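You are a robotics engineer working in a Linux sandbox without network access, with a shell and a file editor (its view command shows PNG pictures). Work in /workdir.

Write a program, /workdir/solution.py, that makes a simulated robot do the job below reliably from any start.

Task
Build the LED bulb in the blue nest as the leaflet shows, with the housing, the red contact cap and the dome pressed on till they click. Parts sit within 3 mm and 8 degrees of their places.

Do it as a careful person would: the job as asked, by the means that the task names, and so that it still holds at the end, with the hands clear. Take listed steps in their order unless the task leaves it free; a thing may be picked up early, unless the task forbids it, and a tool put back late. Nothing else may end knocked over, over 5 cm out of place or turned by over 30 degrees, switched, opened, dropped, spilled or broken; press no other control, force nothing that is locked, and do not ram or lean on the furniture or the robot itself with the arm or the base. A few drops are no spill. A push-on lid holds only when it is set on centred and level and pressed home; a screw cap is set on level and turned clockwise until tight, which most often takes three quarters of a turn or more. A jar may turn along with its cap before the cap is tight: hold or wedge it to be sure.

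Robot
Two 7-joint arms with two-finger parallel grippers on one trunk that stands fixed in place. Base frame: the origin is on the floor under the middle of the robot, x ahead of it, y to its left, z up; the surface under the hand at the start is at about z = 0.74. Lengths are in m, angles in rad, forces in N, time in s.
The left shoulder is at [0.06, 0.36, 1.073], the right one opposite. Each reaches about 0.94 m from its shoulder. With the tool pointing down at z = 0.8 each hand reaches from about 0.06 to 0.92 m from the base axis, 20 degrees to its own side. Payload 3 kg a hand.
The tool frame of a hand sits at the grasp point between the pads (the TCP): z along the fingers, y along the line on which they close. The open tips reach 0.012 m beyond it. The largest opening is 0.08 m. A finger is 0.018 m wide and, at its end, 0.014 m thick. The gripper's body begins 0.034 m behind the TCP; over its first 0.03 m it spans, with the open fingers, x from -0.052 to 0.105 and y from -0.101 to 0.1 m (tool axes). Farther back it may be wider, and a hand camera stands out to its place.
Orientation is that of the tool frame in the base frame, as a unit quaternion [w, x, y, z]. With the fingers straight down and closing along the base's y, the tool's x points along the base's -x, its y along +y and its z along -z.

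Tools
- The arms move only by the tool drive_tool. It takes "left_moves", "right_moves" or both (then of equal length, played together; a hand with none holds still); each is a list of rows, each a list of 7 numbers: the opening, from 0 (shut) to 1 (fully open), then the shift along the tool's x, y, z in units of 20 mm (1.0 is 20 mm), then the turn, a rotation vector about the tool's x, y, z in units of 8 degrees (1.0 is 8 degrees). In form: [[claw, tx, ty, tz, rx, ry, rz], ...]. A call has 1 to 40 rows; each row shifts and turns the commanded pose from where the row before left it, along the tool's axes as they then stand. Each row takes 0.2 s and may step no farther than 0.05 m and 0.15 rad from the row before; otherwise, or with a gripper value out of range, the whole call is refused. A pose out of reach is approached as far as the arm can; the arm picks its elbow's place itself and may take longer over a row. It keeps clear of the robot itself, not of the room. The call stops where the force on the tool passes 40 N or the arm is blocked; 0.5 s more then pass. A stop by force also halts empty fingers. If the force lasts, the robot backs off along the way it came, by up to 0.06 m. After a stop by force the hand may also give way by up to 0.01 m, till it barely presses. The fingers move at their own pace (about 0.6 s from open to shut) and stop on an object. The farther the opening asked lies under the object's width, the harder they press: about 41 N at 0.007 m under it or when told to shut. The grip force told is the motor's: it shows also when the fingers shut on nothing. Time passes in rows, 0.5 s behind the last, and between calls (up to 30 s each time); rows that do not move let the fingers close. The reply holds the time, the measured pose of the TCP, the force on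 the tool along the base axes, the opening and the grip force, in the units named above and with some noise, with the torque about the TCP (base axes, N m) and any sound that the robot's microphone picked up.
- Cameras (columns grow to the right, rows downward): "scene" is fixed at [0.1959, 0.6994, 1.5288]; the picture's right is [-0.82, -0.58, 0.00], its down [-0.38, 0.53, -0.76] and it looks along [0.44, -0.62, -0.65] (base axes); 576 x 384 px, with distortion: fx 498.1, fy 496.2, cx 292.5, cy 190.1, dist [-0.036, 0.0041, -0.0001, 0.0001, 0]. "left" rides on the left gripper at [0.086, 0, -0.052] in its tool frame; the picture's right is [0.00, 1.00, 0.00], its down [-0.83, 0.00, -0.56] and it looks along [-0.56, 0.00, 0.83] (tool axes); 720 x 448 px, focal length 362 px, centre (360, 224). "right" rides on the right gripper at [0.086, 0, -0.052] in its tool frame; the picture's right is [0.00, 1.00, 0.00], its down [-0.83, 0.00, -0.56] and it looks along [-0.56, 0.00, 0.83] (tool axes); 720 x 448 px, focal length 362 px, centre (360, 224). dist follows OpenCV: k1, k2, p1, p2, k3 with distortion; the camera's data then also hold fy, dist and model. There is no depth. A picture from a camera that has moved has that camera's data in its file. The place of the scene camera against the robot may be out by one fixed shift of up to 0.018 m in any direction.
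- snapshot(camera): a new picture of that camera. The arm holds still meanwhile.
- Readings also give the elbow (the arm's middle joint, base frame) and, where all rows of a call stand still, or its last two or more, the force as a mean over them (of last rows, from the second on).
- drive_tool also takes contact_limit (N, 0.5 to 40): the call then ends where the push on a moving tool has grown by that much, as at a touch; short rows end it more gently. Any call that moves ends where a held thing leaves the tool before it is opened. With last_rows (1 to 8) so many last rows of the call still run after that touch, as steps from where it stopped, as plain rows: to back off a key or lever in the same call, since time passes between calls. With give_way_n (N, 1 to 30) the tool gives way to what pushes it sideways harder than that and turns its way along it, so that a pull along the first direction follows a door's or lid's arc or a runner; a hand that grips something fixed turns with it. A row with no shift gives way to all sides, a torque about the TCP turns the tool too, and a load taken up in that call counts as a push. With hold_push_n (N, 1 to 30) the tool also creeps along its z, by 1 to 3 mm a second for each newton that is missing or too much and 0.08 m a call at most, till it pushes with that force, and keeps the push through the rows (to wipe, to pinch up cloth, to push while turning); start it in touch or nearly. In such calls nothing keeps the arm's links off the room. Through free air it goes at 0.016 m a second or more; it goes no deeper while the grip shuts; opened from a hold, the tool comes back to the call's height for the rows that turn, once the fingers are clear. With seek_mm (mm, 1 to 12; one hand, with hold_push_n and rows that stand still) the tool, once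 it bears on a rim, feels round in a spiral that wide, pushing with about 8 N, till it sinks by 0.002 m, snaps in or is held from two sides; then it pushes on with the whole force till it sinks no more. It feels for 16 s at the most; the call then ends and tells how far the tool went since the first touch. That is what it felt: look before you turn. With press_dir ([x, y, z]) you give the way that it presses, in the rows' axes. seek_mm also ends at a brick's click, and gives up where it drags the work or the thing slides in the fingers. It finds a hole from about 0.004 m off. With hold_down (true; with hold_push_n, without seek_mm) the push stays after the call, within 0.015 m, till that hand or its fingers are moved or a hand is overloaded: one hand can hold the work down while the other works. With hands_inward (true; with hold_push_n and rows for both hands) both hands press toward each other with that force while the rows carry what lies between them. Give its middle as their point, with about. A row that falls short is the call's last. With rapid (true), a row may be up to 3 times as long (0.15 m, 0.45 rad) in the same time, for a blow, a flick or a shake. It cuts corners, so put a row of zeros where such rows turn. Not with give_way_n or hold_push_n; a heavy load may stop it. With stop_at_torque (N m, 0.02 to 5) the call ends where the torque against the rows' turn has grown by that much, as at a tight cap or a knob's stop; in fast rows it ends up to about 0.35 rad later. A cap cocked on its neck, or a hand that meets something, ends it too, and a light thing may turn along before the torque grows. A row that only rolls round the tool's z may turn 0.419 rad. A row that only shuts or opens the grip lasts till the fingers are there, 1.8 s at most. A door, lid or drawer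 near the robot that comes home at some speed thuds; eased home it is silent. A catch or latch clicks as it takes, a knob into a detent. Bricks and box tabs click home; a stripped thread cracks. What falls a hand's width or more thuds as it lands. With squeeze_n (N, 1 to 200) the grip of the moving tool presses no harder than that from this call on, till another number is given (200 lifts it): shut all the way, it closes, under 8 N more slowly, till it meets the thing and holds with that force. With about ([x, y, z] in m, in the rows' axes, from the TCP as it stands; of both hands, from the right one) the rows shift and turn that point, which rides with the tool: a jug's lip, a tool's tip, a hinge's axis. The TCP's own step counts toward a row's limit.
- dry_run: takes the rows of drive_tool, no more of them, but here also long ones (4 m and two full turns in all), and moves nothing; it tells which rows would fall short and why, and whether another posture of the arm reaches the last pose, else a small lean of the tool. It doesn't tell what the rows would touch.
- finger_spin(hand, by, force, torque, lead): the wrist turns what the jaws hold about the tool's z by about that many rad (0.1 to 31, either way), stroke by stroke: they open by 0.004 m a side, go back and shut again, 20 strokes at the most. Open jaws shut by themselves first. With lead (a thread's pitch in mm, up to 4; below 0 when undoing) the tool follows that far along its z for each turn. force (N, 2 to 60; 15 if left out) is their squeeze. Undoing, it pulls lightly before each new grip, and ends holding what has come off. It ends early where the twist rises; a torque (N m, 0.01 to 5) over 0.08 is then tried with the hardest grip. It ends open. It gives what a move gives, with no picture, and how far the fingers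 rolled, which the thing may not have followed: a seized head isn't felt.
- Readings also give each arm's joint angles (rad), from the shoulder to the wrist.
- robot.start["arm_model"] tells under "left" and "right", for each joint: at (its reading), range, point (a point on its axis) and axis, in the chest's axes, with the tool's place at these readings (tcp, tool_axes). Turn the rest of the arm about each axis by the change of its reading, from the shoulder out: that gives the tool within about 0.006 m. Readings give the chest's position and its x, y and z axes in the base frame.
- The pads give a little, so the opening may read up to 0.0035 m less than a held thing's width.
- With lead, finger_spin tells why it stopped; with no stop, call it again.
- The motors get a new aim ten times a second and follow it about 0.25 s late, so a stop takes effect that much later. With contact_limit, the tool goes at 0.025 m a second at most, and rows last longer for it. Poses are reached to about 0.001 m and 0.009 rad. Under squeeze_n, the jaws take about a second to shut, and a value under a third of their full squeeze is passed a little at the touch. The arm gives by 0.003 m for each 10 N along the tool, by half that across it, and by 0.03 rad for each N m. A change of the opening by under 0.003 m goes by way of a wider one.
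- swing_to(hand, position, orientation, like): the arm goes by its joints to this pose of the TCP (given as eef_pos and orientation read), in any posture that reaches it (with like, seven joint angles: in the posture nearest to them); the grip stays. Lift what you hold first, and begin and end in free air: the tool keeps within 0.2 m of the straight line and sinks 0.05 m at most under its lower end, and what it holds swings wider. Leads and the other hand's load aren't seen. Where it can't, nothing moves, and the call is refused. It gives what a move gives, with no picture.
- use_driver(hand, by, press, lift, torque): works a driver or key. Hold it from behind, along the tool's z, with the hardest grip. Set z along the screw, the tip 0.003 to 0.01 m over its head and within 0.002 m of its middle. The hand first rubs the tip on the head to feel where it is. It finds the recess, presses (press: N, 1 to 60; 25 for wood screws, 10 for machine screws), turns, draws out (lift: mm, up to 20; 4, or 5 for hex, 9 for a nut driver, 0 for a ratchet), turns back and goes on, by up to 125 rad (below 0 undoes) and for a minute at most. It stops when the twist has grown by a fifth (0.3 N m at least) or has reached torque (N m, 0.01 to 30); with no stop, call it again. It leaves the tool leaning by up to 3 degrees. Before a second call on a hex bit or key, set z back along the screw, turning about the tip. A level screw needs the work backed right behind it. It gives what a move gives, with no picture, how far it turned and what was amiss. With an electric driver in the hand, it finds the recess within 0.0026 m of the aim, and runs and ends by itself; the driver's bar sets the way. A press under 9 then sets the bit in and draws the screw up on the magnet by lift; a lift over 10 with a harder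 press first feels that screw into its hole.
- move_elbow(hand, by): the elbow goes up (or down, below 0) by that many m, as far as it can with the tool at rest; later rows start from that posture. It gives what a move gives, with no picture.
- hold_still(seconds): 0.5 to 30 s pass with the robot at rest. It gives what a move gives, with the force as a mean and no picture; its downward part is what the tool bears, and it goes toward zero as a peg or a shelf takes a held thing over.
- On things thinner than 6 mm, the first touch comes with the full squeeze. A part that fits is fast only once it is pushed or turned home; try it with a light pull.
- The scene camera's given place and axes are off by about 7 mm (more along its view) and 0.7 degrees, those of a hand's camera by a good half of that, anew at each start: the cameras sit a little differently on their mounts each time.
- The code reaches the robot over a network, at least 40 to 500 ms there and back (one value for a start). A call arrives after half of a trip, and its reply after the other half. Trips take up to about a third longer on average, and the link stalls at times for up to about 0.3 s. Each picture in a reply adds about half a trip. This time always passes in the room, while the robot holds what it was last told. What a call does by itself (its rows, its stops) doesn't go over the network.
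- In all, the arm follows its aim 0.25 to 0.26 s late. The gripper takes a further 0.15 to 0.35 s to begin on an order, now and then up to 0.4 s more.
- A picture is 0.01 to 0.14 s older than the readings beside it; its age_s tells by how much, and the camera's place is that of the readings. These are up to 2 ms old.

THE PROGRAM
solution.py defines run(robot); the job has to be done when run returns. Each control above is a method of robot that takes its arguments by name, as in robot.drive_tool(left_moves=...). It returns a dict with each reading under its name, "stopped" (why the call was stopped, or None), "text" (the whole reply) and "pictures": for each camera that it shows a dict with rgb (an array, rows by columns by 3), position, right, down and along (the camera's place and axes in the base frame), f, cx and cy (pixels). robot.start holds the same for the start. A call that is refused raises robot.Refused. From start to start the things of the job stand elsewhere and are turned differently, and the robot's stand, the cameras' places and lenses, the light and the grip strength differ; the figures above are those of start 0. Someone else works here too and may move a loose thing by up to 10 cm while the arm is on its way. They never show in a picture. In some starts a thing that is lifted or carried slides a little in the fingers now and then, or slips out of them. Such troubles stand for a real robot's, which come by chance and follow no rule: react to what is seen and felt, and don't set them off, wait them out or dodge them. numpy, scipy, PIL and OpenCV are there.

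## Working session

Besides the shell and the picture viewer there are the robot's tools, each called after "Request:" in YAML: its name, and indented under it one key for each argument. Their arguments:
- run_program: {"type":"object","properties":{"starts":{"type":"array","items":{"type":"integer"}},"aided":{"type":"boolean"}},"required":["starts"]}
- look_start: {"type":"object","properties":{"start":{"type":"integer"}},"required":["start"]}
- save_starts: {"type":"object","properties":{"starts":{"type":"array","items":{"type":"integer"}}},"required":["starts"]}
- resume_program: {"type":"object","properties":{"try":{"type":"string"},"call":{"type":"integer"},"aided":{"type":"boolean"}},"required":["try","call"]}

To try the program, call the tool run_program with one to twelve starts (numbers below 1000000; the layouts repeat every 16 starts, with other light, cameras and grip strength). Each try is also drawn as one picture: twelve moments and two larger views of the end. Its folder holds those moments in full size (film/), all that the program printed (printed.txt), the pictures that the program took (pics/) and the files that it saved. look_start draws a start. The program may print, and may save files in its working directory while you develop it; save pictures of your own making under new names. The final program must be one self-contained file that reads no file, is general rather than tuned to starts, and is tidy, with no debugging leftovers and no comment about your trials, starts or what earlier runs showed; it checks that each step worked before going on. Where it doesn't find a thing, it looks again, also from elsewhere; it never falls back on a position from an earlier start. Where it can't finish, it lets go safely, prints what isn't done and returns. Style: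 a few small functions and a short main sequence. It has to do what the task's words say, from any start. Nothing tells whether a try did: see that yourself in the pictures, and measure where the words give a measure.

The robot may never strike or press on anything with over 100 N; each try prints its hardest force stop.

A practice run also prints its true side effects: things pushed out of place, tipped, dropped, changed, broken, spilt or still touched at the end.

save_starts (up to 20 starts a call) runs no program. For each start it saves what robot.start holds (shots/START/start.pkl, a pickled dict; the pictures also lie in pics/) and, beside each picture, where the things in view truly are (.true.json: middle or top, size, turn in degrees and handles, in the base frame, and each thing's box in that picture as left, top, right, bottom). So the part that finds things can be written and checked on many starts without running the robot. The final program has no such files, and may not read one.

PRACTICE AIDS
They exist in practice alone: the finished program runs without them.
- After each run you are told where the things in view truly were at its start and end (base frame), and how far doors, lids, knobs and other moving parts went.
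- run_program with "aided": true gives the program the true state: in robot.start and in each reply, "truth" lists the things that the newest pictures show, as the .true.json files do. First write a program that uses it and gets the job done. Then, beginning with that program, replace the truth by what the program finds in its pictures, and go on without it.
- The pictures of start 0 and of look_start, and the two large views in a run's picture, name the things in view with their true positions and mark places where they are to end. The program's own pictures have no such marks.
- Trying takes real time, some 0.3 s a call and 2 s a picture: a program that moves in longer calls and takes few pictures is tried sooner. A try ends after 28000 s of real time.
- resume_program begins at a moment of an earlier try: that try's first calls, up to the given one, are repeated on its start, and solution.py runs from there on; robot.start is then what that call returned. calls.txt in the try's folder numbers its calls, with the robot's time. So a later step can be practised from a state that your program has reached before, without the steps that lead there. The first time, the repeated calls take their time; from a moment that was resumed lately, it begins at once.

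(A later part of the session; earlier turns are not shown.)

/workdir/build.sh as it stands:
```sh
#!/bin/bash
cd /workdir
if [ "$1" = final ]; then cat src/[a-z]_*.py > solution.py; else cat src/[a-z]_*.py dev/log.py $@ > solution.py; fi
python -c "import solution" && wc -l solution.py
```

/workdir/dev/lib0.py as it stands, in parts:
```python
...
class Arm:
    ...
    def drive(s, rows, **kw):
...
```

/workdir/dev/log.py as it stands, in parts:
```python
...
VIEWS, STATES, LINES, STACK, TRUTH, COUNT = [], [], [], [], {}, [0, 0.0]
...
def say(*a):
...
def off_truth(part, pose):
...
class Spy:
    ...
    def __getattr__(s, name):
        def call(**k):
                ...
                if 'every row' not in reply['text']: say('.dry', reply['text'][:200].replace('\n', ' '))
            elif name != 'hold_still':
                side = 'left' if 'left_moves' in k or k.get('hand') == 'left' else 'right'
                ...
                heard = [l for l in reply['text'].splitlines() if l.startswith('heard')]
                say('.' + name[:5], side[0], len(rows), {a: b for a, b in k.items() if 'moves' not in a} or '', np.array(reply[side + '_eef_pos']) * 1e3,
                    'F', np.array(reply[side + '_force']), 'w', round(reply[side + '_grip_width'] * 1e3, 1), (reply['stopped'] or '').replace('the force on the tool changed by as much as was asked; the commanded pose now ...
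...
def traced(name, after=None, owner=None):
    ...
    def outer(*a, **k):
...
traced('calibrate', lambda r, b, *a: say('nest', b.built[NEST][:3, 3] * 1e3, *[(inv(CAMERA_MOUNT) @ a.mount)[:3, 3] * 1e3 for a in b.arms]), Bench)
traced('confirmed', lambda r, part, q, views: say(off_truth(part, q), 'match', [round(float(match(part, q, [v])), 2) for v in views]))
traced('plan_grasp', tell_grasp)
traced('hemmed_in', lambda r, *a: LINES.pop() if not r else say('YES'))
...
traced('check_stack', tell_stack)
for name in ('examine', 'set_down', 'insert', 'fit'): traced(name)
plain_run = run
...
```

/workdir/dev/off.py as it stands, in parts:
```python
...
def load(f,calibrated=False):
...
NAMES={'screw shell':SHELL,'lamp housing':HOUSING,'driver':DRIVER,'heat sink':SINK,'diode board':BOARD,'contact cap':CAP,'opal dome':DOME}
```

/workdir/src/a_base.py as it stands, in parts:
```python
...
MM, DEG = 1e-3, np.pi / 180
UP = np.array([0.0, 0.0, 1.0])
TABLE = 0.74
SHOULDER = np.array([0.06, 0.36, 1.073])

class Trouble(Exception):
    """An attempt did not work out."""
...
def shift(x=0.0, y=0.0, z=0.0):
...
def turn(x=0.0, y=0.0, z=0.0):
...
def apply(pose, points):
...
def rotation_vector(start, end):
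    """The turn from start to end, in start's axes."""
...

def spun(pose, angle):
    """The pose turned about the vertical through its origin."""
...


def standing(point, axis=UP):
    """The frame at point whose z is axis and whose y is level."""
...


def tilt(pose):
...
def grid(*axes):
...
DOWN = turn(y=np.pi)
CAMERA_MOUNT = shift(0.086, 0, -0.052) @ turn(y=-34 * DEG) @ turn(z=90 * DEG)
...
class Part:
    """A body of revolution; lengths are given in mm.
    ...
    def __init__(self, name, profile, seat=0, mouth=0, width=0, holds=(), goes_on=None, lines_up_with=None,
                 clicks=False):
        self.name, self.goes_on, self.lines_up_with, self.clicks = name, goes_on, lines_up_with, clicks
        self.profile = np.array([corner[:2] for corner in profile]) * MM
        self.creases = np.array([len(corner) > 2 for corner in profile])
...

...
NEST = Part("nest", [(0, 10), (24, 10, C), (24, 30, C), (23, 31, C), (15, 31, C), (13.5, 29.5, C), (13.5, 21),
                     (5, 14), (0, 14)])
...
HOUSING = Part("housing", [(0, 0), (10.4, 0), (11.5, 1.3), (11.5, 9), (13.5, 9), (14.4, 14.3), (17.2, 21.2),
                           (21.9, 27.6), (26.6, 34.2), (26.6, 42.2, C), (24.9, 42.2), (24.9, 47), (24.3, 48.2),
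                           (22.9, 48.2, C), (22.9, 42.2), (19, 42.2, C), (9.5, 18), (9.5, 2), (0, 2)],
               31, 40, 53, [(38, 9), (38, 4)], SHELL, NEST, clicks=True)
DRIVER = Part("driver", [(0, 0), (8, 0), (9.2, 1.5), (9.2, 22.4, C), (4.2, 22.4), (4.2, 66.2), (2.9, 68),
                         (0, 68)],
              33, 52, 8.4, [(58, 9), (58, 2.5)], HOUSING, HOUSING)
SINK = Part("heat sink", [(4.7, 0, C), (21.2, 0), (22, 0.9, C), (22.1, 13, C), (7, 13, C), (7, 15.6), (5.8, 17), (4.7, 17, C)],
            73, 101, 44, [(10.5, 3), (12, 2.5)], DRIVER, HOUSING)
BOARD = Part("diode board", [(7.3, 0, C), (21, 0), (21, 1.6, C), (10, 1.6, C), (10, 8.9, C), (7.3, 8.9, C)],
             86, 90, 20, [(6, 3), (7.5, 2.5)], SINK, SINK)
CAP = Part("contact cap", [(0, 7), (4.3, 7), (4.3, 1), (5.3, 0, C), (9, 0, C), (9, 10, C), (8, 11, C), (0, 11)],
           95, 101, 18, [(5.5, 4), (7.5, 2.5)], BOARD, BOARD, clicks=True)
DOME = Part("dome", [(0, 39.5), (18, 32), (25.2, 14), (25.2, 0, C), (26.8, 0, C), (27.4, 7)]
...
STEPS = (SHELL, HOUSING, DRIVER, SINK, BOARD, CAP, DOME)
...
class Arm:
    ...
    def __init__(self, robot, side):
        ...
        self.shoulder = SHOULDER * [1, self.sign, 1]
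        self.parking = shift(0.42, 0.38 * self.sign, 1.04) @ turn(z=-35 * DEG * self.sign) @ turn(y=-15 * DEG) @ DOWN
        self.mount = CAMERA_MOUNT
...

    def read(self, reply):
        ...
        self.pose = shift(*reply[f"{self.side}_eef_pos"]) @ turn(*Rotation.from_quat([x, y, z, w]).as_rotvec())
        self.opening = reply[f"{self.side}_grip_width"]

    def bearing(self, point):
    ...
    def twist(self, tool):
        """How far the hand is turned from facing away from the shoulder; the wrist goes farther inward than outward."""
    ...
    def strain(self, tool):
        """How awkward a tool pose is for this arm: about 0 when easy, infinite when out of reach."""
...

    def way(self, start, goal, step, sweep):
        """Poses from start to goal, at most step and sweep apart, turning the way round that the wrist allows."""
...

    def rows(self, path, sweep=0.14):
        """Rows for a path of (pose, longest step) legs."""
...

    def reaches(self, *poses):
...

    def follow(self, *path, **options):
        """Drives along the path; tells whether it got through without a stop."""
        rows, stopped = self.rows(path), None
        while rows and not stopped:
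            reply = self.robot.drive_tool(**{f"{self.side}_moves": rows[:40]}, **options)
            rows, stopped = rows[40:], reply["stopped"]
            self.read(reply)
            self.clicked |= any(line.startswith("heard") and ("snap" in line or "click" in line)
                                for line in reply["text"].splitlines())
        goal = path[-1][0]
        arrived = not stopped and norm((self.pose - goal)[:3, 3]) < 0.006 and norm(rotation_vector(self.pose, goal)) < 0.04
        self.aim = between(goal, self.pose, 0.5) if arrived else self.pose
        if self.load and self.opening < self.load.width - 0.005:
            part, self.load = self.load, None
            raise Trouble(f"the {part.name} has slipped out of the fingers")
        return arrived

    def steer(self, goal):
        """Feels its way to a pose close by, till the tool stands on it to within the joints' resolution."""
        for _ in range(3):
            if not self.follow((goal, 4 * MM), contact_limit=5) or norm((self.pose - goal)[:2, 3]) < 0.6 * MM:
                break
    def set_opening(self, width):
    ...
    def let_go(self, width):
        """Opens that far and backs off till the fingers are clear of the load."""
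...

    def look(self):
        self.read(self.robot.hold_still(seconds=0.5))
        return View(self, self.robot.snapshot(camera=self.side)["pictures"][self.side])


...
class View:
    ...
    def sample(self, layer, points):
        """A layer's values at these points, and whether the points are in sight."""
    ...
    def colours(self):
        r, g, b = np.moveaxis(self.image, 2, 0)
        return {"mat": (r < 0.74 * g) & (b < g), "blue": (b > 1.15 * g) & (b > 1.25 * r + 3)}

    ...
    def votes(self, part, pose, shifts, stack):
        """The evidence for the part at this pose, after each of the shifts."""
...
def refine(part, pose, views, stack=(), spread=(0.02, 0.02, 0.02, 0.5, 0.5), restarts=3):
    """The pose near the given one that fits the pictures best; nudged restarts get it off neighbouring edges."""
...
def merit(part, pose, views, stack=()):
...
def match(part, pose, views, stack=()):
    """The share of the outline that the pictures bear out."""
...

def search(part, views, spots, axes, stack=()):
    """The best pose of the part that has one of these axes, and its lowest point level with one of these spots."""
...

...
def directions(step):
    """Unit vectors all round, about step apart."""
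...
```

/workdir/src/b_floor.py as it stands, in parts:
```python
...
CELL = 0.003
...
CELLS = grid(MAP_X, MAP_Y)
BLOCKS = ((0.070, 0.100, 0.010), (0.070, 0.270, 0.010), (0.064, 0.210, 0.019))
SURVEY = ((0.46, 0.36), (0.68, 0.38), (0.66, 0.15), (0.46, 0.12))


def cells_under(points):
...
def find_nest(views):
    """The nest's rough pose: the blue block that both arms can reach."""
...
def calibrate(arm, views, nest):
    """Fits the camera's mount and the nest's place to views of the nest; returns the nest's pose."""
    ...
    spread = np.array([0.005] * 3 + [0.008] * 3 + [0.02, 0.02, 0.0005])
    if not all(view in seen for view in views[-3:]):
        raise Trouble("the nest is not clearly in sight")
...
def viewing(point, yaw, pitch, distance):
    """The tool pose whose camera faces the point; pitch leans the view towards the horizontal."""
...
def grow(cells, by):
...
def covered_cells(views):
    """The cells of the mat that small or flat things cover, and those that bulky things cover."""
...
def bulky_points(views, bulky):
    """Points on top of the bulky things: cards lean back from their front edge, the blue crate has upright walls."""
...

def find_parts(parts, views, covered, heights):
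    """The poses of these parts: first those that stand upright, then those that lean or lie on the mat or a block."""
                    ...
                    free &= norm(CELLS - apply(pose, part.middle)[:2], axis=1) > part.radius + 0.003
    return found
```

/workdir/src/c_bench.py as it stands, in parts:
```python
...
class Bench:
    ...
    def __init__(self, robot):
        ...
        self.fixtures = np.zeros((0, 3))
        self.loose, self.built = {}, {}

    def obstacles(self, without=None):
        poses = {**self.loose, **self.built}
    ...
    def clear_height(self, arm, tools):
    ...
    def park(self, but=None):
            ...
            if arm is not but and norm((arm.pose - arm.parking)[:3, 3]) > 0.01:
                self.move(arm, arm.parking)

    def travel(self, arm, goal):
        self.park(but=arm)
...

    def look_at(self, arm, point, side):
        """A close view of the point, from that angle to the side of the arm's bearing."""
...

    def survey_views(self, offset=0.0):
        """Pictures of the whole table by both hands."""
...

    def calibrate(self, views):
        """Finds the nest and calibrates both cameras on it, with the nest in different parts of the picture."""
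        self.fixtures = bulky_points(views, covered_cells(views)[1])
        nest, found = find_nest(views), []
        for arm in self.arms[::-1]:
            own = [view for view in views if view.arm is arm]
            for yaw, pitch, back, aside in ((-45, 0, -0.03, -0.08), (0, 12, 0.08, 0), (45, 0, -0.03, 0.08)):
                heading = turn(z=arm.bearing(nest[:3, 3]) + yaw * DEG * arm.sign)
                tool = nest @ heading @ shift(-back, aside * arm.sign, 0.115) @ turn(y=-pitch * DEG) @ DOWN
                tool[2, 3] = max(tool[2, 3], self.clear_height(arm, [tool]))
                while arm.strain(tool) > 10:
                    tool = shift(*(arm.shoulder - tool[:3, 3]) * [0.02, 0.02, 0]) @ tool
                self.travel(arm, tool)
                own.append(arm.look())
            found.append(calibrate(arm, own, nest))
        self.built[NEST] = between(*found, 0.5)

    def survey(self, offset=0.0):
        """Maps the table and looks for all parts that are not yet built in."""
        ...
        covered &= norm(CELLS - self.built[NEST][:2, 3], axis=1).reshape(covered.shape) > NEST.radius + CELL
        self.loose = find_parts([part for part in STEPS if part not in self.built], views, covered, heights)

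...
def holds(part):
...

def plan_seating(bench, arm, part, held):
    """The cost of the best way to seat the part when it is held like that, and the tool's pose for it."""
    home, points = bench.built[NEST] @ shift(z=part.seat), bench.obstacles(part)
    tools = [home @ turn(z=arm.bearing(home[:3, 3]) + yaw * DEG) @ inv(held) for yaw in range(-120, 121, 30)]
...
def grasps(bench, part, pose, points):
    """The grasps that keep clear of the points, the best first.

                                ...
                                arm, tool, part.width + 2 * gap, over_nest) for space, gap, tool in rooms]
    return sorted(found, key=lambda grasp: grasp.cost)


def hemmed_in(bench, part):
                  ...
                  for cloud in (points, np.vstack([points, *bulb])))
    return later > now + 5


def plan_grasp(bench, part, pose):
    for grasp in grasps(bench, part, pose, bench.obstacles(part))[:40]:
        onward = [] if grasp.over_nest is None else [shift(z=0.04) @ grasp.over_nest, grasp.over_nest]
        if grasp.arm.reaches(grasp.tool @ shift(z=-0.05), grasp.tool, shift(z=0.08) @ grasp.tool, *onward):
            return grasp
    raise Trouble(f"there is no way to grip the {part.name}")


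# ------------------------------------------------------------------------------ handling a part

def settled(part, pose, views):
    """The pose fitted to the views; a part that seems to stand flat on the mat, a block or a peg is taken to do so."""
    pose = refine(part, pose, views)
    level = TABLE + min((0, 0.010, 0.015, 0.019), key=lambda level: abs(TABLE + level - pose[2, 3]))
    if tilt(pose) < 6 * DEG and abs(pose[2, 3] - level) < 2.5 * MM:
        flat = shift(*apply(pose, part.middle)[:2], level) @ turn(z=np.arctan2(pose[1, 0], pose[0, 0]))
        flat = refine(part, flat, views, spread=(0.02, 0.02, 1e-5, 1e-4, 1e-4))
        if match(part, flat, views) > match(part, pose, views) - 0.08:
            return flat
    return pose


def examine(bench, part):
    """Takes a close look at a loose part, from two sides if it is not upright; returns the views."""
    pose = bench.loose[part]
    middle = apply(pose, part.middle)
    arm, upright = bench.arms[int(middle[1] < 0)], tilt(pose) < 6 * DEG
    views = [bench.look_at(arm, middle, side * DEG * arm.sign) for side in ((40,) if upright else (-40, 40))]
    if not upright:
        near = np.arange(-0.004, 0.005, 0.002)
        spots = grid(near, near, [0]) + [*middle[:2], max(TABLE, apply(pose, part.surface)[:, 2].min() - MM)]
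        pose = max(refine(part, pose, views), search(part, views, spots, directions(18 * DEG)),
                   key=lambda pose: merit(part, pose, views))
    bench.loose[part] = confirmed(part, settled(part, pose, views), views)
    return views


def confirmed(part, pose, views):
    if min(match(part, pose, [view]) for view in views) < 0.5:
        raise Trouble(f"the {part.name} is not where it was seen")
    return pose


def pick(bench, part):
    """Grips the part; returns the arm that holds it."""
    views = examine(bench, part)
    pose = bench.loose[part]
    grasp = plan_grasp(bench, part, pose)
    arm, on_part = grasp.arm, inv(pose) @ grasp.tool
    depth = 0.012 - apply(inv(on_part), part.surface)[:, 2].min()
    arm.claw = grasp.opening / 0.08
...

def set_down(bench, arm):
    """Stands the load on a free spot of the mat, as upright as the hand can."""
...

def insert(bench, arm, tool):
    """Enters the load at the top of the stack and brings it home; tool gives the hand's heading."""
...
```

View /workdir/tmp/a.png

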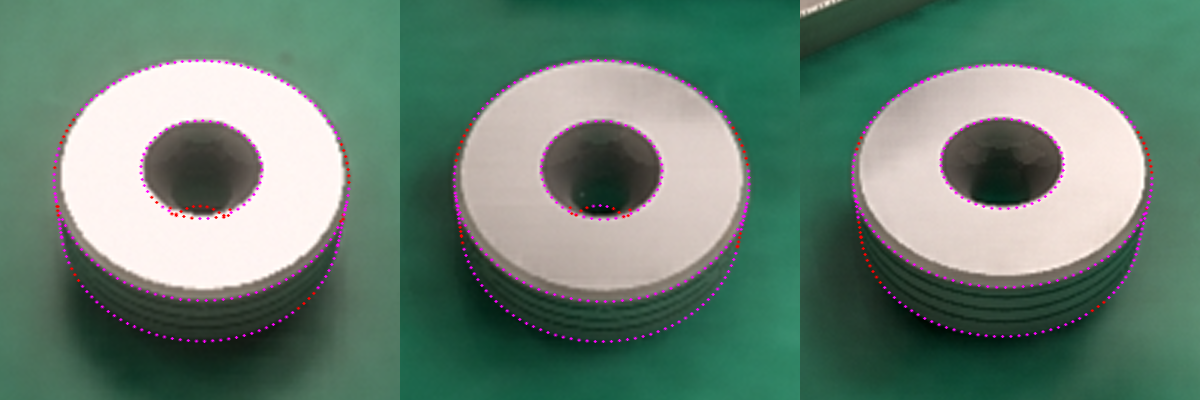

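```bash
cd /workdir && python - <<'EOF'
def sub(s,a,b):
    assert s.count(a)==1,(s.count(a),a); return s.replace(a,b)
def cut(s,a,b,new):
    i=s.index(a); j=s.index(b,i) if b else len(s); return s[:i]+new+s[j:]
s=open('src/a_base.py').read()
s=sub(s,"TABLE = 0.74\n","TABLE = 0.7403\n")
s=cut(s,"def spun(","def standing(","")
s=cut(s,"    def way(self","    def rows(",'''    def coordinates(self, tool):
        """A tool pose as its place, its lean about x and y, and its heading within the wrist's range."""
        heading = self.bearing(tool[:3, 3]) + self.twist(tool)
        return np.r_[tool[:3, 3], rotation_vector(np.eye(4), tool @ DOWN @ turn(z=-heading))[:2], heading]

    def way(self, start, goal, step, sweep):
        """Poses from start to goal, at most step and sweep apart."""
        a, b = self.coordinates(start), self.coordinates(goal)
        count = int(max(norm(b[:3] - a[:3]) / step, (norm(b[3:5] - a[3:5]) + abs(b[5] - a[5])) / sweep)) + 1
        return [shift(*c[:3]) @ turn(*c[3:5]) @ turn(z=c[5]) @ DOWN for c in np.linspace(a, b, count + 1)]

''')
s=sub(s,"shift(0.42, 0.38 * self.sign, 1.04) @ turn(z=-35 * DEG * self.sign) @ turn(y=-15 * DEG) @ DOWN","shift(0.47, 0.44 * self.sign, 1.05) @ turn(z=-45 * DEG * self.sign) @ turn(y=-10 * DEG) @ DOWN")
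s=sub(s,'''        self.opening = reply[f"{self.side}_grip_width"]
''','''        self.opening, self.force = reply[f"{self.side}_grip_width"], np.array(reply[f"{self.side}_force"])
''')
s=sub(s,'''    def look(self):
        self.read(self.robot.hold_still(seconds=0.5))
''','''    def raise_elbow(self):
        self.read(self.robot.move_elbow(hand=self.side, by=0.1))
        self.aim = self.pose

    def rest(self):
        self.read(self.robot.hold_still(seconds=0.5))

    def look(self):
        self.rest()
''')
s=cut(s,'SINK = Part(','BOARD = Part(','''SINK = Part("heat sink", [(8.8, 0, C), (21.1, 0, C), (22, 0.9, C), (22.1, 13, C), (7, 13, C), (7, 15.6), (5.8, 17),
                          (4.7, 17, C), (4.7, 6)],
            73, 101, 44, [(10.5, 3), (11.5, 2.5)], DRIVER, HOUSING)
''')
s=sub(s,"95, 101, 18, [(5.5, 4), (7.5, 2.5)], BOARD, BOARD, clicks=True)",'95, 101, 18, [(6.5, 4), (7.5, 2.5)], BOARD, BOARD, clicks=True, tint="red")')
s=sub(s,"33, 52, 8.4, [(58, 9), (58, 2.5)], HOUSING, HOUSING)",'33, 52, 8.4, [(58, 9), (58, 2.5)], HOUSING, HOUSING, tint="yellow")')
s=sub(s,'''                 clicks=False):
        self.name, self.goes_on, self.lines_up_with, self.clicks = name, goes_on, lines_up_with, clicks
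''','''                 clicks=False, tint=None):
        self.name, self.clicks, self.tint, self.goes_on, self.lines_up_with = name, clicks, tint, goes_on, lines_up_with
''')
s=sub(s,'''"blue": (b > 1.15 * g) & (b > 1.25 * r + 3)}''','''"blue": (b > 1.15 * g) & (b > 1.25 * r + 3),
                "red": (r > 1.45 * g) & (g < 1.5 * b + 10), "yellow": (r > 0.85 * g) & (b < 0.6 * g)}''')
s=sub(s,'''def search(part, views''','''def likeness(part, pose, views):
    """The match, marked down if the part's colour is missing."""
    if part.tint:
        shown, seen = np.hstack([view.sample(view.colours[part.tint], apply(pose, part.surface)) for view in views])
        if (shown & seen).sum() < 0.15 * seen.sum():
            return match(part, pose, views) - 0.3
    return match(part, pose, views)


def search(part, views''')
open('src/a_base.py','w').write(s)

s=open('src/b_floor.py').read()
s=sub(s,"views[-3:]","views[-len(CLOSE_UPS):]")
s=sub(s,"(0.46, 0.12))\n","(0.46, 0.12))\nCLOSE_UPS = ((-80, 0, 0.02, 0), (0, 15, -0.04, -0.08), (0, 15, -0.04, 0.08), (80, 0, 0.02, 0))\n")
s=cut(s,"def find_parts",None,'''def winners(candidates, least):
    """Of (score, part, pose) candidates, the best for each part and place."""
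    found = {}
    for score, part, pose in sorted(candidates, key=lambda entry: -entry[0]):
        gaps = [norm(apply(pose, part.middle) - apply(found[other], other.middle)) for other in found]
        if score > least and part not in found and min(gaps, default=1) > 0.018:
            found[part] = pose
    return found


def find_parts(parts, views, covered, heights, known, doubted):
    """The poses of these parts: where they were known to be, else upright, else leaning or lying on the mat or a block.

    doubted lists pairs of a part and a pose at which a close look did not find it.
    """
    def rated(part, pose):
        doubts = sum(other is part and norm((pose - wrong)[:2, 3]) < 0.02 for other, wrong in doubted)
        return likeness(part, pose, views) - 0.08 * doubts, part, pose

    levels, low = np.c_[CELLS, TABLE + heights.ravel()], heights.ravel() == 0
    free = grow(covered, CELL).ravel() & (norm(abs(CELLS) - SHOULDER[:2], axis=1) < 0.92)
    candidates = [rated(part, refine(part, pose, views, restarts=0)) for part, pose in known.items()]
    for axes, cells, lifts in (([UP, -UP], low, [0]), ([UP], ~low, [0, 0.005]),
                               (directions(18 * DEG), low, [0]), (directions(22.5 * DEG), ~low, [0])):
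        for part in parts:
            sure = winners(candidates, 0.75)
            for other, pose in sure.items():
                cells = cells & (norm(CELLS - apply(pose, other.middle)[:2], axis=1) > other.radius + CELL)
            spots = (levels[cells & free, None] + np.outer(lifts, UP)).reshape(-1, 3)
            if part not in sure and len(spots):
                candidates.append(rated(part, search(part, views, spots, axes)))
    return winners(candidates, 0.55)
''')
open('src/b_floor.py','w').write(s)

s=open('src/c_bench.py').read()
s=sub(s,"        self.loose, self.built = {}, {}\n","        self.loose, self.built, self.doubted, self.tried = {}, {}, [], []\n")
s=sub(s,"                self.move(arm, arm.parking)\n","                self.move(arm, arm.parking)\n                arm.raise_elbow()\n")
s=cut(s,"    def look_at(","    def survey_views",'''    def look_at(self, arm, point, side, subject=None):
        """A close view of the point, from about that angle to the side of the arm's bearing."""
        others, tools = self.obstacles(subject) - point, []
        others = others[(others[:, 2] > 0) & (norm(others, axis=1) < 0.16)]
        for distance, share, pitch in grid((0.16, 0.2, 0.25, 0.3), (0, 0.5, 1, 1.5, 2), (-15, 0, 15, 25)):
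            tool = viewing(point, arm.bearing(point) + side * share, pitch * DEG, distance)
            sight = (tool @ CAMERA_MOUNT)[:3, 2]
            hidden = subject and (norm(np.cross(others, sight), axis=1) < subject.radius).any()
            cost = 40 * distance + 2 * abs(share - 1) + abs(pitch) / 15 + (10 if hidden else 0)
            tools += [(cost, tool)] if arm.strain(tool) < 10 else []
        for _, tool in sorted(tools, key=lambda entry: entry[0]):
            if tool[2, 3] > self.clear_height(arm, [tool]):
                self.travel(arm, tool)
                return arm.look()
        raise Trouble(f"the {arm.side} hand finds no place to look from")

''')
s=cut(s,"    def calibrate(self","    def survey(self",'''    def calibrate(self, views):
        """Finds the nest and calibrates both cameras on it, from different sides and in different parts of the picture."""
        self.fixtures = bulky_points(views, covered_cells(views)[1])
        nest, found = find_nest(views), {}
        for arm in self.arms[::-1]:
            own = [view for view in views if view.arm is arm]
            for yaw, pitch, ahead, aside in CLOSE_UPS:
                heading = turn(z=arm.bearing(nest[:3, 3]) + yaw * DEG * arm.sign)
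                tool = nest @ heading @ shift(ahead, aside * arm.sign, 0.105) @ turn(y=-pitch * DEG) @ DOWN
                tool[2, 3] = max(tool[2, 3], self.clear_height(arm, [tool]))
                while arm.strain(tool) > 10:
                    tool = shift(*(arm.shoulder - tool[:3, 3]) * [0.02, 0.02, 0]) @ tool
                self.travel(arm, tool)
                own.append(arm.look())
            found[arm] = calibrate(arm, own, nest)
        self.built[NEST] = shift(*found[self.arm_near(nest)][:2, 3], TABLE)

''')
s=sub(s,"    def obstacles(self",'''    def arm_near(self, pose):
        return self.arms[int(pose[1, 3] < 0)]

    def obstacles(self''')
s=sub(s,"        self.loose = find_parts([part for part in STEPS if part not in self.built], views, covered, heights)","""        parts = [part for part in STEPS if part not in self.built]
        self.loose = find_parts(parts, views, covered, heights, self.loose, self.doubted)""")
s=sub(s,'''def plan_seating(bench, arm, part, held):
    """The cost of the best way to seat the part when it is held like that, and the tool's pose for it."""
    home, points = bench.built[NEST] @ shift(z=part.seat), bench.obstacles(part)''','''def plan_seating(bench, arm, part, held, short=0.0):
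    """The cost of the best way to seat the part (or to stop that short of it), and the tool's pose for it."""
    home, points = bench.built[NEST] @ shift(z=part.seat + short), bench.obstacles(part)''')
s=cut(s,"def plan_grasp(","# ----",'''def plan_grasp(bench, part, pose):
    """The best grasp that the arm can carry out; one like an earlier try counts as worse."""
    def cost(grasp):
        return grasp.cost + 4 * sum(earlier.arm is grasp.arm and abs(earlier.tool - grasp.tool).max() < 0.2
                                    and norm((earlier.tool - grasp.tool)[:3, 3]) < 0.01 for earlier in bench.tried)

    for grasp in sorted(grasps(bench, part, pose, bench.obstacles(part)), key=cost)[:40]:
        bench.park(but=grasp.arm)
        onward = [] if grasp.over_nest is None else [shift(z=0.04) @ grasp.over_nest, grasp.over_nest]
        if grasp.arm.reaches(grasp.tool @ shift(z=-0.05), grasp.tool, shift(z=0.08) @ grasp.tool, *onward):
            bench.tried.append(grasp)
            return grasp
    raise Trouble(f"there is no way to grip the {part.name}")


''')
s=sub(s,"    return sorted(found, key=lambda grasp: grasp.cost)\n","    return found\n")
s=sub(s,"The grasps that keep clear of the points, the best first.","The grasps that keep clear of the points.")
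s=sub(s,"later > now + 5","later > now + 8")
s=cut(s,"def settled(","def set_down(",'''def settled(part, pose, views):
    """The pose, put right if the part seems to stand flat on the mat, a block or a peg."""
    level = TABLE + min((0, 0.010, 0.015, 0.019), key=lambda level: abs(TABLE + level + 0.7 * MM - pose[2, 3]))
    if tilt(pose) < 8 * DEG and abs(pose[2, 3] - level) < 4 * MM:
        flat = refine(part, shift(*apply(pose, part.middle) - part.middle), views, spread=(0.02, 0.02, 0.02, 1e-5, 1e-5))
        if match(part, flat, views) > match(part, pose, views) - 0.08:
            return shift(*flat[:2, 3], level)
    return pose


def confirm(bench, part, pose, views):
    if likeness(part, pose, views) < 0.55:
        bench.doubted.append((part, bench.loose[part]))
        raise Trouble(f"the {part.name} is not where it was seen")


def examine(bench, part):
    """Takes a close look at a loose part, from two sides unless it plainly stands upright; returns its pose."""
    pose = bench.loose[part]
    arm, middle = bench.arm_near(pose), apply(pose, part.middle)
    views = [bench.look_at(arm, middle, 40 * DEG * arm.sign, part)]
    fitted = refine(part, pose, views)
    if tilt(fitted) > 6 * DEG or match(part, fitted, views) < 0.77:
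        views.append(bench.look_at(arm, middle, -40 * DEG * arm.sign, part))
        near = np.arange(-0.012, 0.013, 0.002)
        spots = grid(near, near, [0]) + [*middle[:2], max(TABLE, apply(pose, part.surface)[:, 2].min() - MM)]
        fitted = max(refine(part, pose, views), search(part, views, spots, directions(18 * DEG)),
                     key=lambda pose: merit(part, pose, views))
    confirm(bench, part, fitted, views)
    bench.loose[part] = settled(part, fitted, views)
    return bench.loose[part]


def squared(part, held):
    """The pose in the hand that the pads bring the part to: midway between them and parallel to them."""
    x, _, z = apply(held, part.middle)
    return shift(x, 0, z) @ turn(y=np.arctan2(held[0, 2], held[2, 2])) @ shift(*-part.middle)


def pick(bench, part):
    """Grips the part; returns the arm that holds it."""
    pose = examine(bench, part)
    grasp = plan_grasp(bench, part, pose)
    arm, depth = grasp.arm, 0.012 - apply(inv(grasp.tool) @ pose, part.surface)[:, 2].min()
    arm.claw = grasp.opening / 0.08
    bench.travel(arm, grasp.tool @ shift(z=-max(0.03, depth + 0.012)))
    views = [arm.look()]
    seen = refine(part, pose, views, spread=(0.02, 0.02, 0.02, 0.003, 0.003))
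    confirm(bench, part, seen, views)
    correction = shift(*apply(seen - pose, part.middle)[:2])
    pose, tool = correction @ pose, correction @ grasp.tool
    arm.follow((tool @ shift(z=-0.006), 0.004), contact_limit=4)
    arm.follow((tool, 0.002), contact_limit=4)
    if norm((arm.pose - tool)[:3, 3]) > 2.5 * MM:
        arm.follow((arm.aim @ shift(z=-depth), 0.005))
        raise Trouble(f"the fingers do not get round the {part.name}")
    arm.set_opening(0)
    arm.load, arm.held = part, squared(part, inv(arm.pose) @ pose)
    if not -0.004 < arm.opening - part.width < 0.002:
        arm.let_go(grasp.opening)
        raise Trouble(f"the {part.name} is not properly between the fingers")
    del bench.loose[part]
    return arm


def check_hold(arm):
    """Looks at the load and notes where it now sits in the fingers."""
    part, views = arm.load, [arm.look()]
    poses = [refine(part, arm.pose @ arm.held, views, spread=(0.005, 0.001, 0.005, 0.002, 0.2))]
    if match(part, poses[0], views) < 0.7:
        near, grip = np.arange(-0.012, 0.0121, 0.001), shift(z=part.holds[0, 0])
        slides = grid(near, [0], near) @ arm.pose[:3, :3].T
        for pitch in np.arange(-30, 31, 6) * DEG:
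            pose = arm.pose @ arm.held @ grip @ turn(y=pitch) @ inv(grip)
            pose = shift(*slides[views[0].votes(part, pose, slides, ()).argmax()]) @ pose
            poses.append(refine(part, pose, views, spread=(0.005, 0.001, 0.005, 0.002, 0.2), restarts=0))
    pose = max(poses, key=lambda pose: merit(part, pose, views) + 10 * (pose is poses[0]))
    if match(part, pose, views) > 0.5:
        arm.held = squared(part, inv(arm.pose) @ pose)


''')
s=cut(s,"def insert(",None,'''def press_home(arm, goal, depth):
    """Feels its way down to the goal, moving aside where it is pushed aside; tells whether the load is home."""
    part = arm.load
    for force in (6, 6, 8, 12, 16, 20):
        arm.follow((shift(z=-force / 2 * MM) @ goal, MM), contact_limit=force)
        gap = (arm.pose - goal)[2, 3]
        if arm.clicked and part.clicks or gap < min(depth / 2, 3.5 * MM) and (force == 20 or not part.clicks):
            return True
        arm.rest()
        push = arm.force * [1, 1, 0]
        if norm(push) > 0.8:
            aside = shift(*push / norm(push) * 0.7 * MM)
            goal = aside @ goal
            arm.follow((aside @ arm.aim, MM))
        elif gap > depth / 2 and force > 6:
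            break
    return False


def insert(bench, arm):
    """Enters the load at the top of the stack and brings it home; tells whether the hold allowed that."""
    part = arm.load
    mouth, home = on_axis(bench, part.goes_on, part.mouth), on_axis(bench, part.lines_up_with, part.seat)
    above = max(other.seat + other.height for other in bench.built) + 0.008 - part.mouth

    def holding(point, rise):
        _, tool = plan_seating(bench, arm, part, arm.held, short=2 * MM)
        if tool is None:
            raise Trouble(f"the {part.name} needs a better grip")
        return shift(*point + UP * rise - (tool @ arm.held)[:3, 3]) @ tool

    bench.travel(arm, holding(mouth, above))
    for attempt in range(3):
        check_hold(arm)
        arm.clicked = False
        arm.steer(holding(mouth, 2.5 * MM))
        if attempt:
            arm.follow((holding(mouth, -2 * MM), MM), contact_limit=3)
            arm.seek()
        elif arm.follow((holding(mouth, -2 * MM), MM), contact_limit=6):
            pass
        if press_home(arm, holding(home, 0), part.mouth - part.seat):
            arm.let_go(part.width + 0.008)
            return
        arm.follow((shift(z=(holding(mouth, above) - arm.pose)[2, 3]) @ arm.aim, 0.004))
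    raise Trouble(f"the {part.name} does not go in")


def check_stack(bench, part, pressed):
    """Looks at the nest from two sides and notes whether the part sits in its place there, or loose on top."""
    nest, stack = bench.built[NEST], tuple(bench.built)
    arm = next((arm for arm in bench.arms if norm((arm.pose - nest)[:2, 3]) < 0.1), bench.arm_near(nest))
    views = [bench.look_at(arm, apply(nest, UP * (part.seat + part.height)), side * DEG) for side in (-40, 40)]
    near = np.arange(-0.004, 0.005, 0.002)
    spots = apply(nest, grid(near, near, np.arange(part.seat, part.mouth + 0.003, 0.002)))
    pose = search(part, views, spots, [UP], stack)
    if match(part, pose, views, stack) > 0.5:
        error = apply(inv(nest) @ pose, part.middle) - part.middle - UP * part.seat
        in_place = norm(error[:2]) < 3 * MM and error[2] < 2.7 * MM and tilt(pose) < 7 * DEG
        if pressed if part.clicks else in_place:
            bench.built[part] = shift(z=-error[2]) @ pose
        else:
            bench.loose[part] = pose
    if part in bench.built and HOUSING in stack:
        pose = refine(HOUSING, bench.built[HOUSING], views, (*stack, part), spread=(0.001, 0.001, 0.001, 0.02, 0.02))
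        bench.built[HOUSING] = shift(z=(bench.built[HOUSING] - pose)[2, 3]) @ pose


def fit(bench, part):
    """Picks the part, builds it in and checks it."""
    insert(bench, pick(bench, part))
    check_stack(bench, part, pressed=True)
    return part in bench.built


def make_way(bench, part):
    """Moves the part to a free spot if the bulb would get in the way of picking it."""
    if hemmed_in(bench, part):
        set_down(bench, pick(bench, part))
    return True


def persist(bench, action, part, attempts):
    """Repeats the action till it works, looking for the part anew after each mishap; tells whether it did."""
    for attempt in range(attempts):
        try:
            for arm in bench.arms:
                if arm.load:
                    set_down(bench, arm)
            if part not in bench.loose and attempt and action is fit:
                check_stack(bench, part, pressed=False)
            if part not in bench.loose and part not in bench.built:
                bench.survey(offset=0.03 * (attempt % 3))
            if part in bench.built or part in bench.loose and action(bench, part):
                return True
        except Trouble as trouble:
            print(f"Trying again: {trouble}.")
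            bench.loose.pop(part, None)
    return False


def run(robot):
    bench = Bench(robot)
    for part in STEPS:
        persist(bench, make_way, part, attempts=2)
    if not all(persist(bench, fit, part, attempts=8) for part in STEPS):
        print("Not done: " + ", ".join(part.name for part in STEPS if part not in bench.built) + " not built in.")
    bench.park()
''')
open('src/c_bench.py','w').write(s)

s=open('src/a_base.py').read()
s=sub(s,'''        rows, stopped = self.rows(path), None
        while rows and not stopped:
            reply = self.robot.drive_tool(**{f"{self.side}_moves": rows[:40]}, **options)
            rows, stopped = rows[40:], reply["stopped"]
            self.read(reply)
            self.clicked |= any(line.startswith("heard") and ("snap" in line or "click" in line)
                                for line in reply["text"].splitlines())
''','''        rows, stopped = self.rows(path), None
        while rows and not stopped:
            rows, stopped = rows[40:], self.drive(rows[:40], **options)
''')
s=sub(s,'''        if self.load and self.opening < self.load.width - 0.005:
            part, self.load = self.load, None
            raise Trouble(f"the {part.name} has slipped out of the fingers")
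        return arrived
''','''        return arrived

    def seek(self):
        """Feels round on a rim for the place where the load sinks in."""
        self.drive([[self.claw, 0, 0, 0, 0, 0, 0]] * 2, hold_push_n=8, seek_mm=3, press_dir=(-self.pose[2, :3]).tolist())
''')
s=sub(s,'''    def follow(self''','''    def drive(self, rows, **options):
        """Plays the rows; returns why they were stopped, if they were."""
        reply = self.robot.drive_tool(**{f"{self.side}_moves": rows}, **options)
        self.read(reply)
        self.aim = self.pose
        self.clicked |= any(line.startswith("heard") and ("snap" in line or "click" in line)
                            for line in reply["text"].splitlines())
        if self.load and self.opening < self.load.width - 0.005:
            part, self.load = self.load, None
            raise Trouble(f"the {part.name} has slipped out of the fingers")
        return reply["stopped"]

    def follow(self''')
open('src/a_base.py','w').write(s)
s=open('dev/log.py').read()
s=cut(s,"traced('confirmed'","traced('plan_grasp'","""plain_confirm = confirm
def confirm(b, part, q, views):
    say(off_truth(part, q), 'match', [round(float(likeness(part, q, [v])), 2) for v in views]); plain_confirm(b, part, q, views)
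""")
s=sub(s,"            elif name != 'hold_still':","            elif name == 'hold_still':\n                if 'press_home' in STACK: say('.rest', np.array(reply['left_force']), np.array(reply['right_force']))\n            else:")
s=sub(s,"('examine', 'set_down', 'insert', 'fit')","('examine', 'set_down', 'insert', 'fit', 'press_home')")
s=sub(s,"""say('.' + name[:5], side[0]""","""if name == 'move_elbow': heard = [np.round(reply[side + '_joint angles'], 2).tolist()]
                if 'seek_mm' in k: heard += [l for l in reply['text'].splitlines() if not l.startswith(('left', 'right', 'chest', 'clock', 'heard', 'stopped'))]; k = dict(k, press_dir=0)
                say('.' + name[:5], side[0]""")
open('dev/log.py','w').write(s)
EOF
cat > dev/t14.py <<'EOF'
from off import *
import __main__
CAL={**pickle.load(open('tmp/cal_a.pkl','rb')),**pickle.load(open('tmp/cal_b.pkl','rb'))}
class R:
    start=pickle.load(open('shots/1/start.pkl','rb'))
import off
plain=off.winners; seen=[]
def w(c,l): seen[:]=c; return plain(c,l)
off.winners=w
for arg in sys.argv[1:]:
    run,call=arg.split(':'); arms,V=load(f'runs/{run}/views.pkl')
    for s in arms: arms[s].mount=CAL[run,s][0]
    S=[v for v in V if v.tag=='survey' and v.log['call']>int(call)][:8]; T={t['name']:t for v in S for t in v.truth}
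    b=Bench(R()); nest=b.built[NEST]=CAL[run,'left'][1]
    for n,p in NAMES.items():
        if n in T and norm(T[n]['centre'][:2]-nest[:2,3])<.005: b.built[p]=nest@shift(z=p.seat)
    b.survey_views=lambda o:S; t=time.process_time(); b.survey(); out=[]
    for n,p in NAMES.items():
        if p in b.built: continue
        c=[(s,norm(apply(q,p.middle)-T[n]['centre'])<.008 and abs(tilt(q)/DEG-T[n]['tilt'])<15) for s,pp,q in seen if pp is p]
        ok=p in b.loose and norm(apply(b.loose[p],p.middle)-T[n]['centre'])<.008 and abs(tilt(b.loose[p])/DEG-T[n]['tilt'])<15
        out.append(n.split()[-1]+('' if ok else ' WRONG')+' '+'/'.join(f'{s:.2f}'+('' if g else 'x') for s,g in c))
    print(arg,round(time.process_time()-t),'s',*out,sep=' | ',flush=True)
EOF
./build.sh; export OMP_NUM_THREADS=1 OPENBLAS_NUM_THREADS=1; python dev/t14.py 014_start10:0 014_start1:146 014_start12:148 014_start5:133 014_start0:0 > tmp/o1 2>&1 & python dev/t14.py 014_start1:0 014_start3:0 014_start4:0 014_start14:0 014_start5:0 013_start2:8 > tmp/o2 2>&1; wait; cat tmp/o1 tmp/o2
```

```text
1204 solution.py
Still running in the background as job /tmp/bash_jobs.1000/94aea0880f9b (pid 2124).
```

```bash
cd /workdir; cat /tmp/bash_jobs.1000/94aea0880f9b/rc; echo; cat tmp/o1 tmp/o2 | cut -c1-220; nproc; wc -l src/*.py
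```

```text
014_start10:0 | 264 | s | shell 0.82 | housing 0.80 | driver 0.72/-0.14x/0.72/0.03x | sink 0.73/0.69x/0.75/0.36x | board 0.05x/0.90 | cap 0.82 | dome 0.94
014_start1:146 | 220 | s | sink 0.73/0.54x/0.73/0.54x | board 0.51x/0.73/0.52x/0.74 | cap 0.75 | dome 0.94
014_start1:0 | 159 | s | shell 0.51x/0.17x/0.80 | housing 0.83 | driver 0.74/-0.03x/0.74/-0.00x | sink 0.82 | board 0.00x/0.80 | cap 0.78 | dome 0.95
014_start3:0 | 102 | s | shell 0.87 | housing 0.80 | driver 0.76 | sink 0.63x/0.63x/0.80 | board 0.15x/0.86 | cap 0.84 | dome 0.94
014_start4:0 | 162 | s | shell 0.90 | housing 0.83 | driver 0.81 | sink 0.75/0.63x/0.75/0.40x | board 0.61x/0.76 | cap 0.85 | dome 0.87
014_start14:0 | 105 | s | shell 0.84 | housing 0.84 | driver 0.74/0.11x/0.74/0.02x | sink 0.87 | board 0.00x/0.93 | cap 0.88 | dome 0.00x/0.96
2
  564 src/a_base.py
  144 src/b_floor.py
  401 src/c_bench.py
 1109 totalcat: /tmp/bash_jobs.1000/94aea0880f9b/rc: No such file or directory
```

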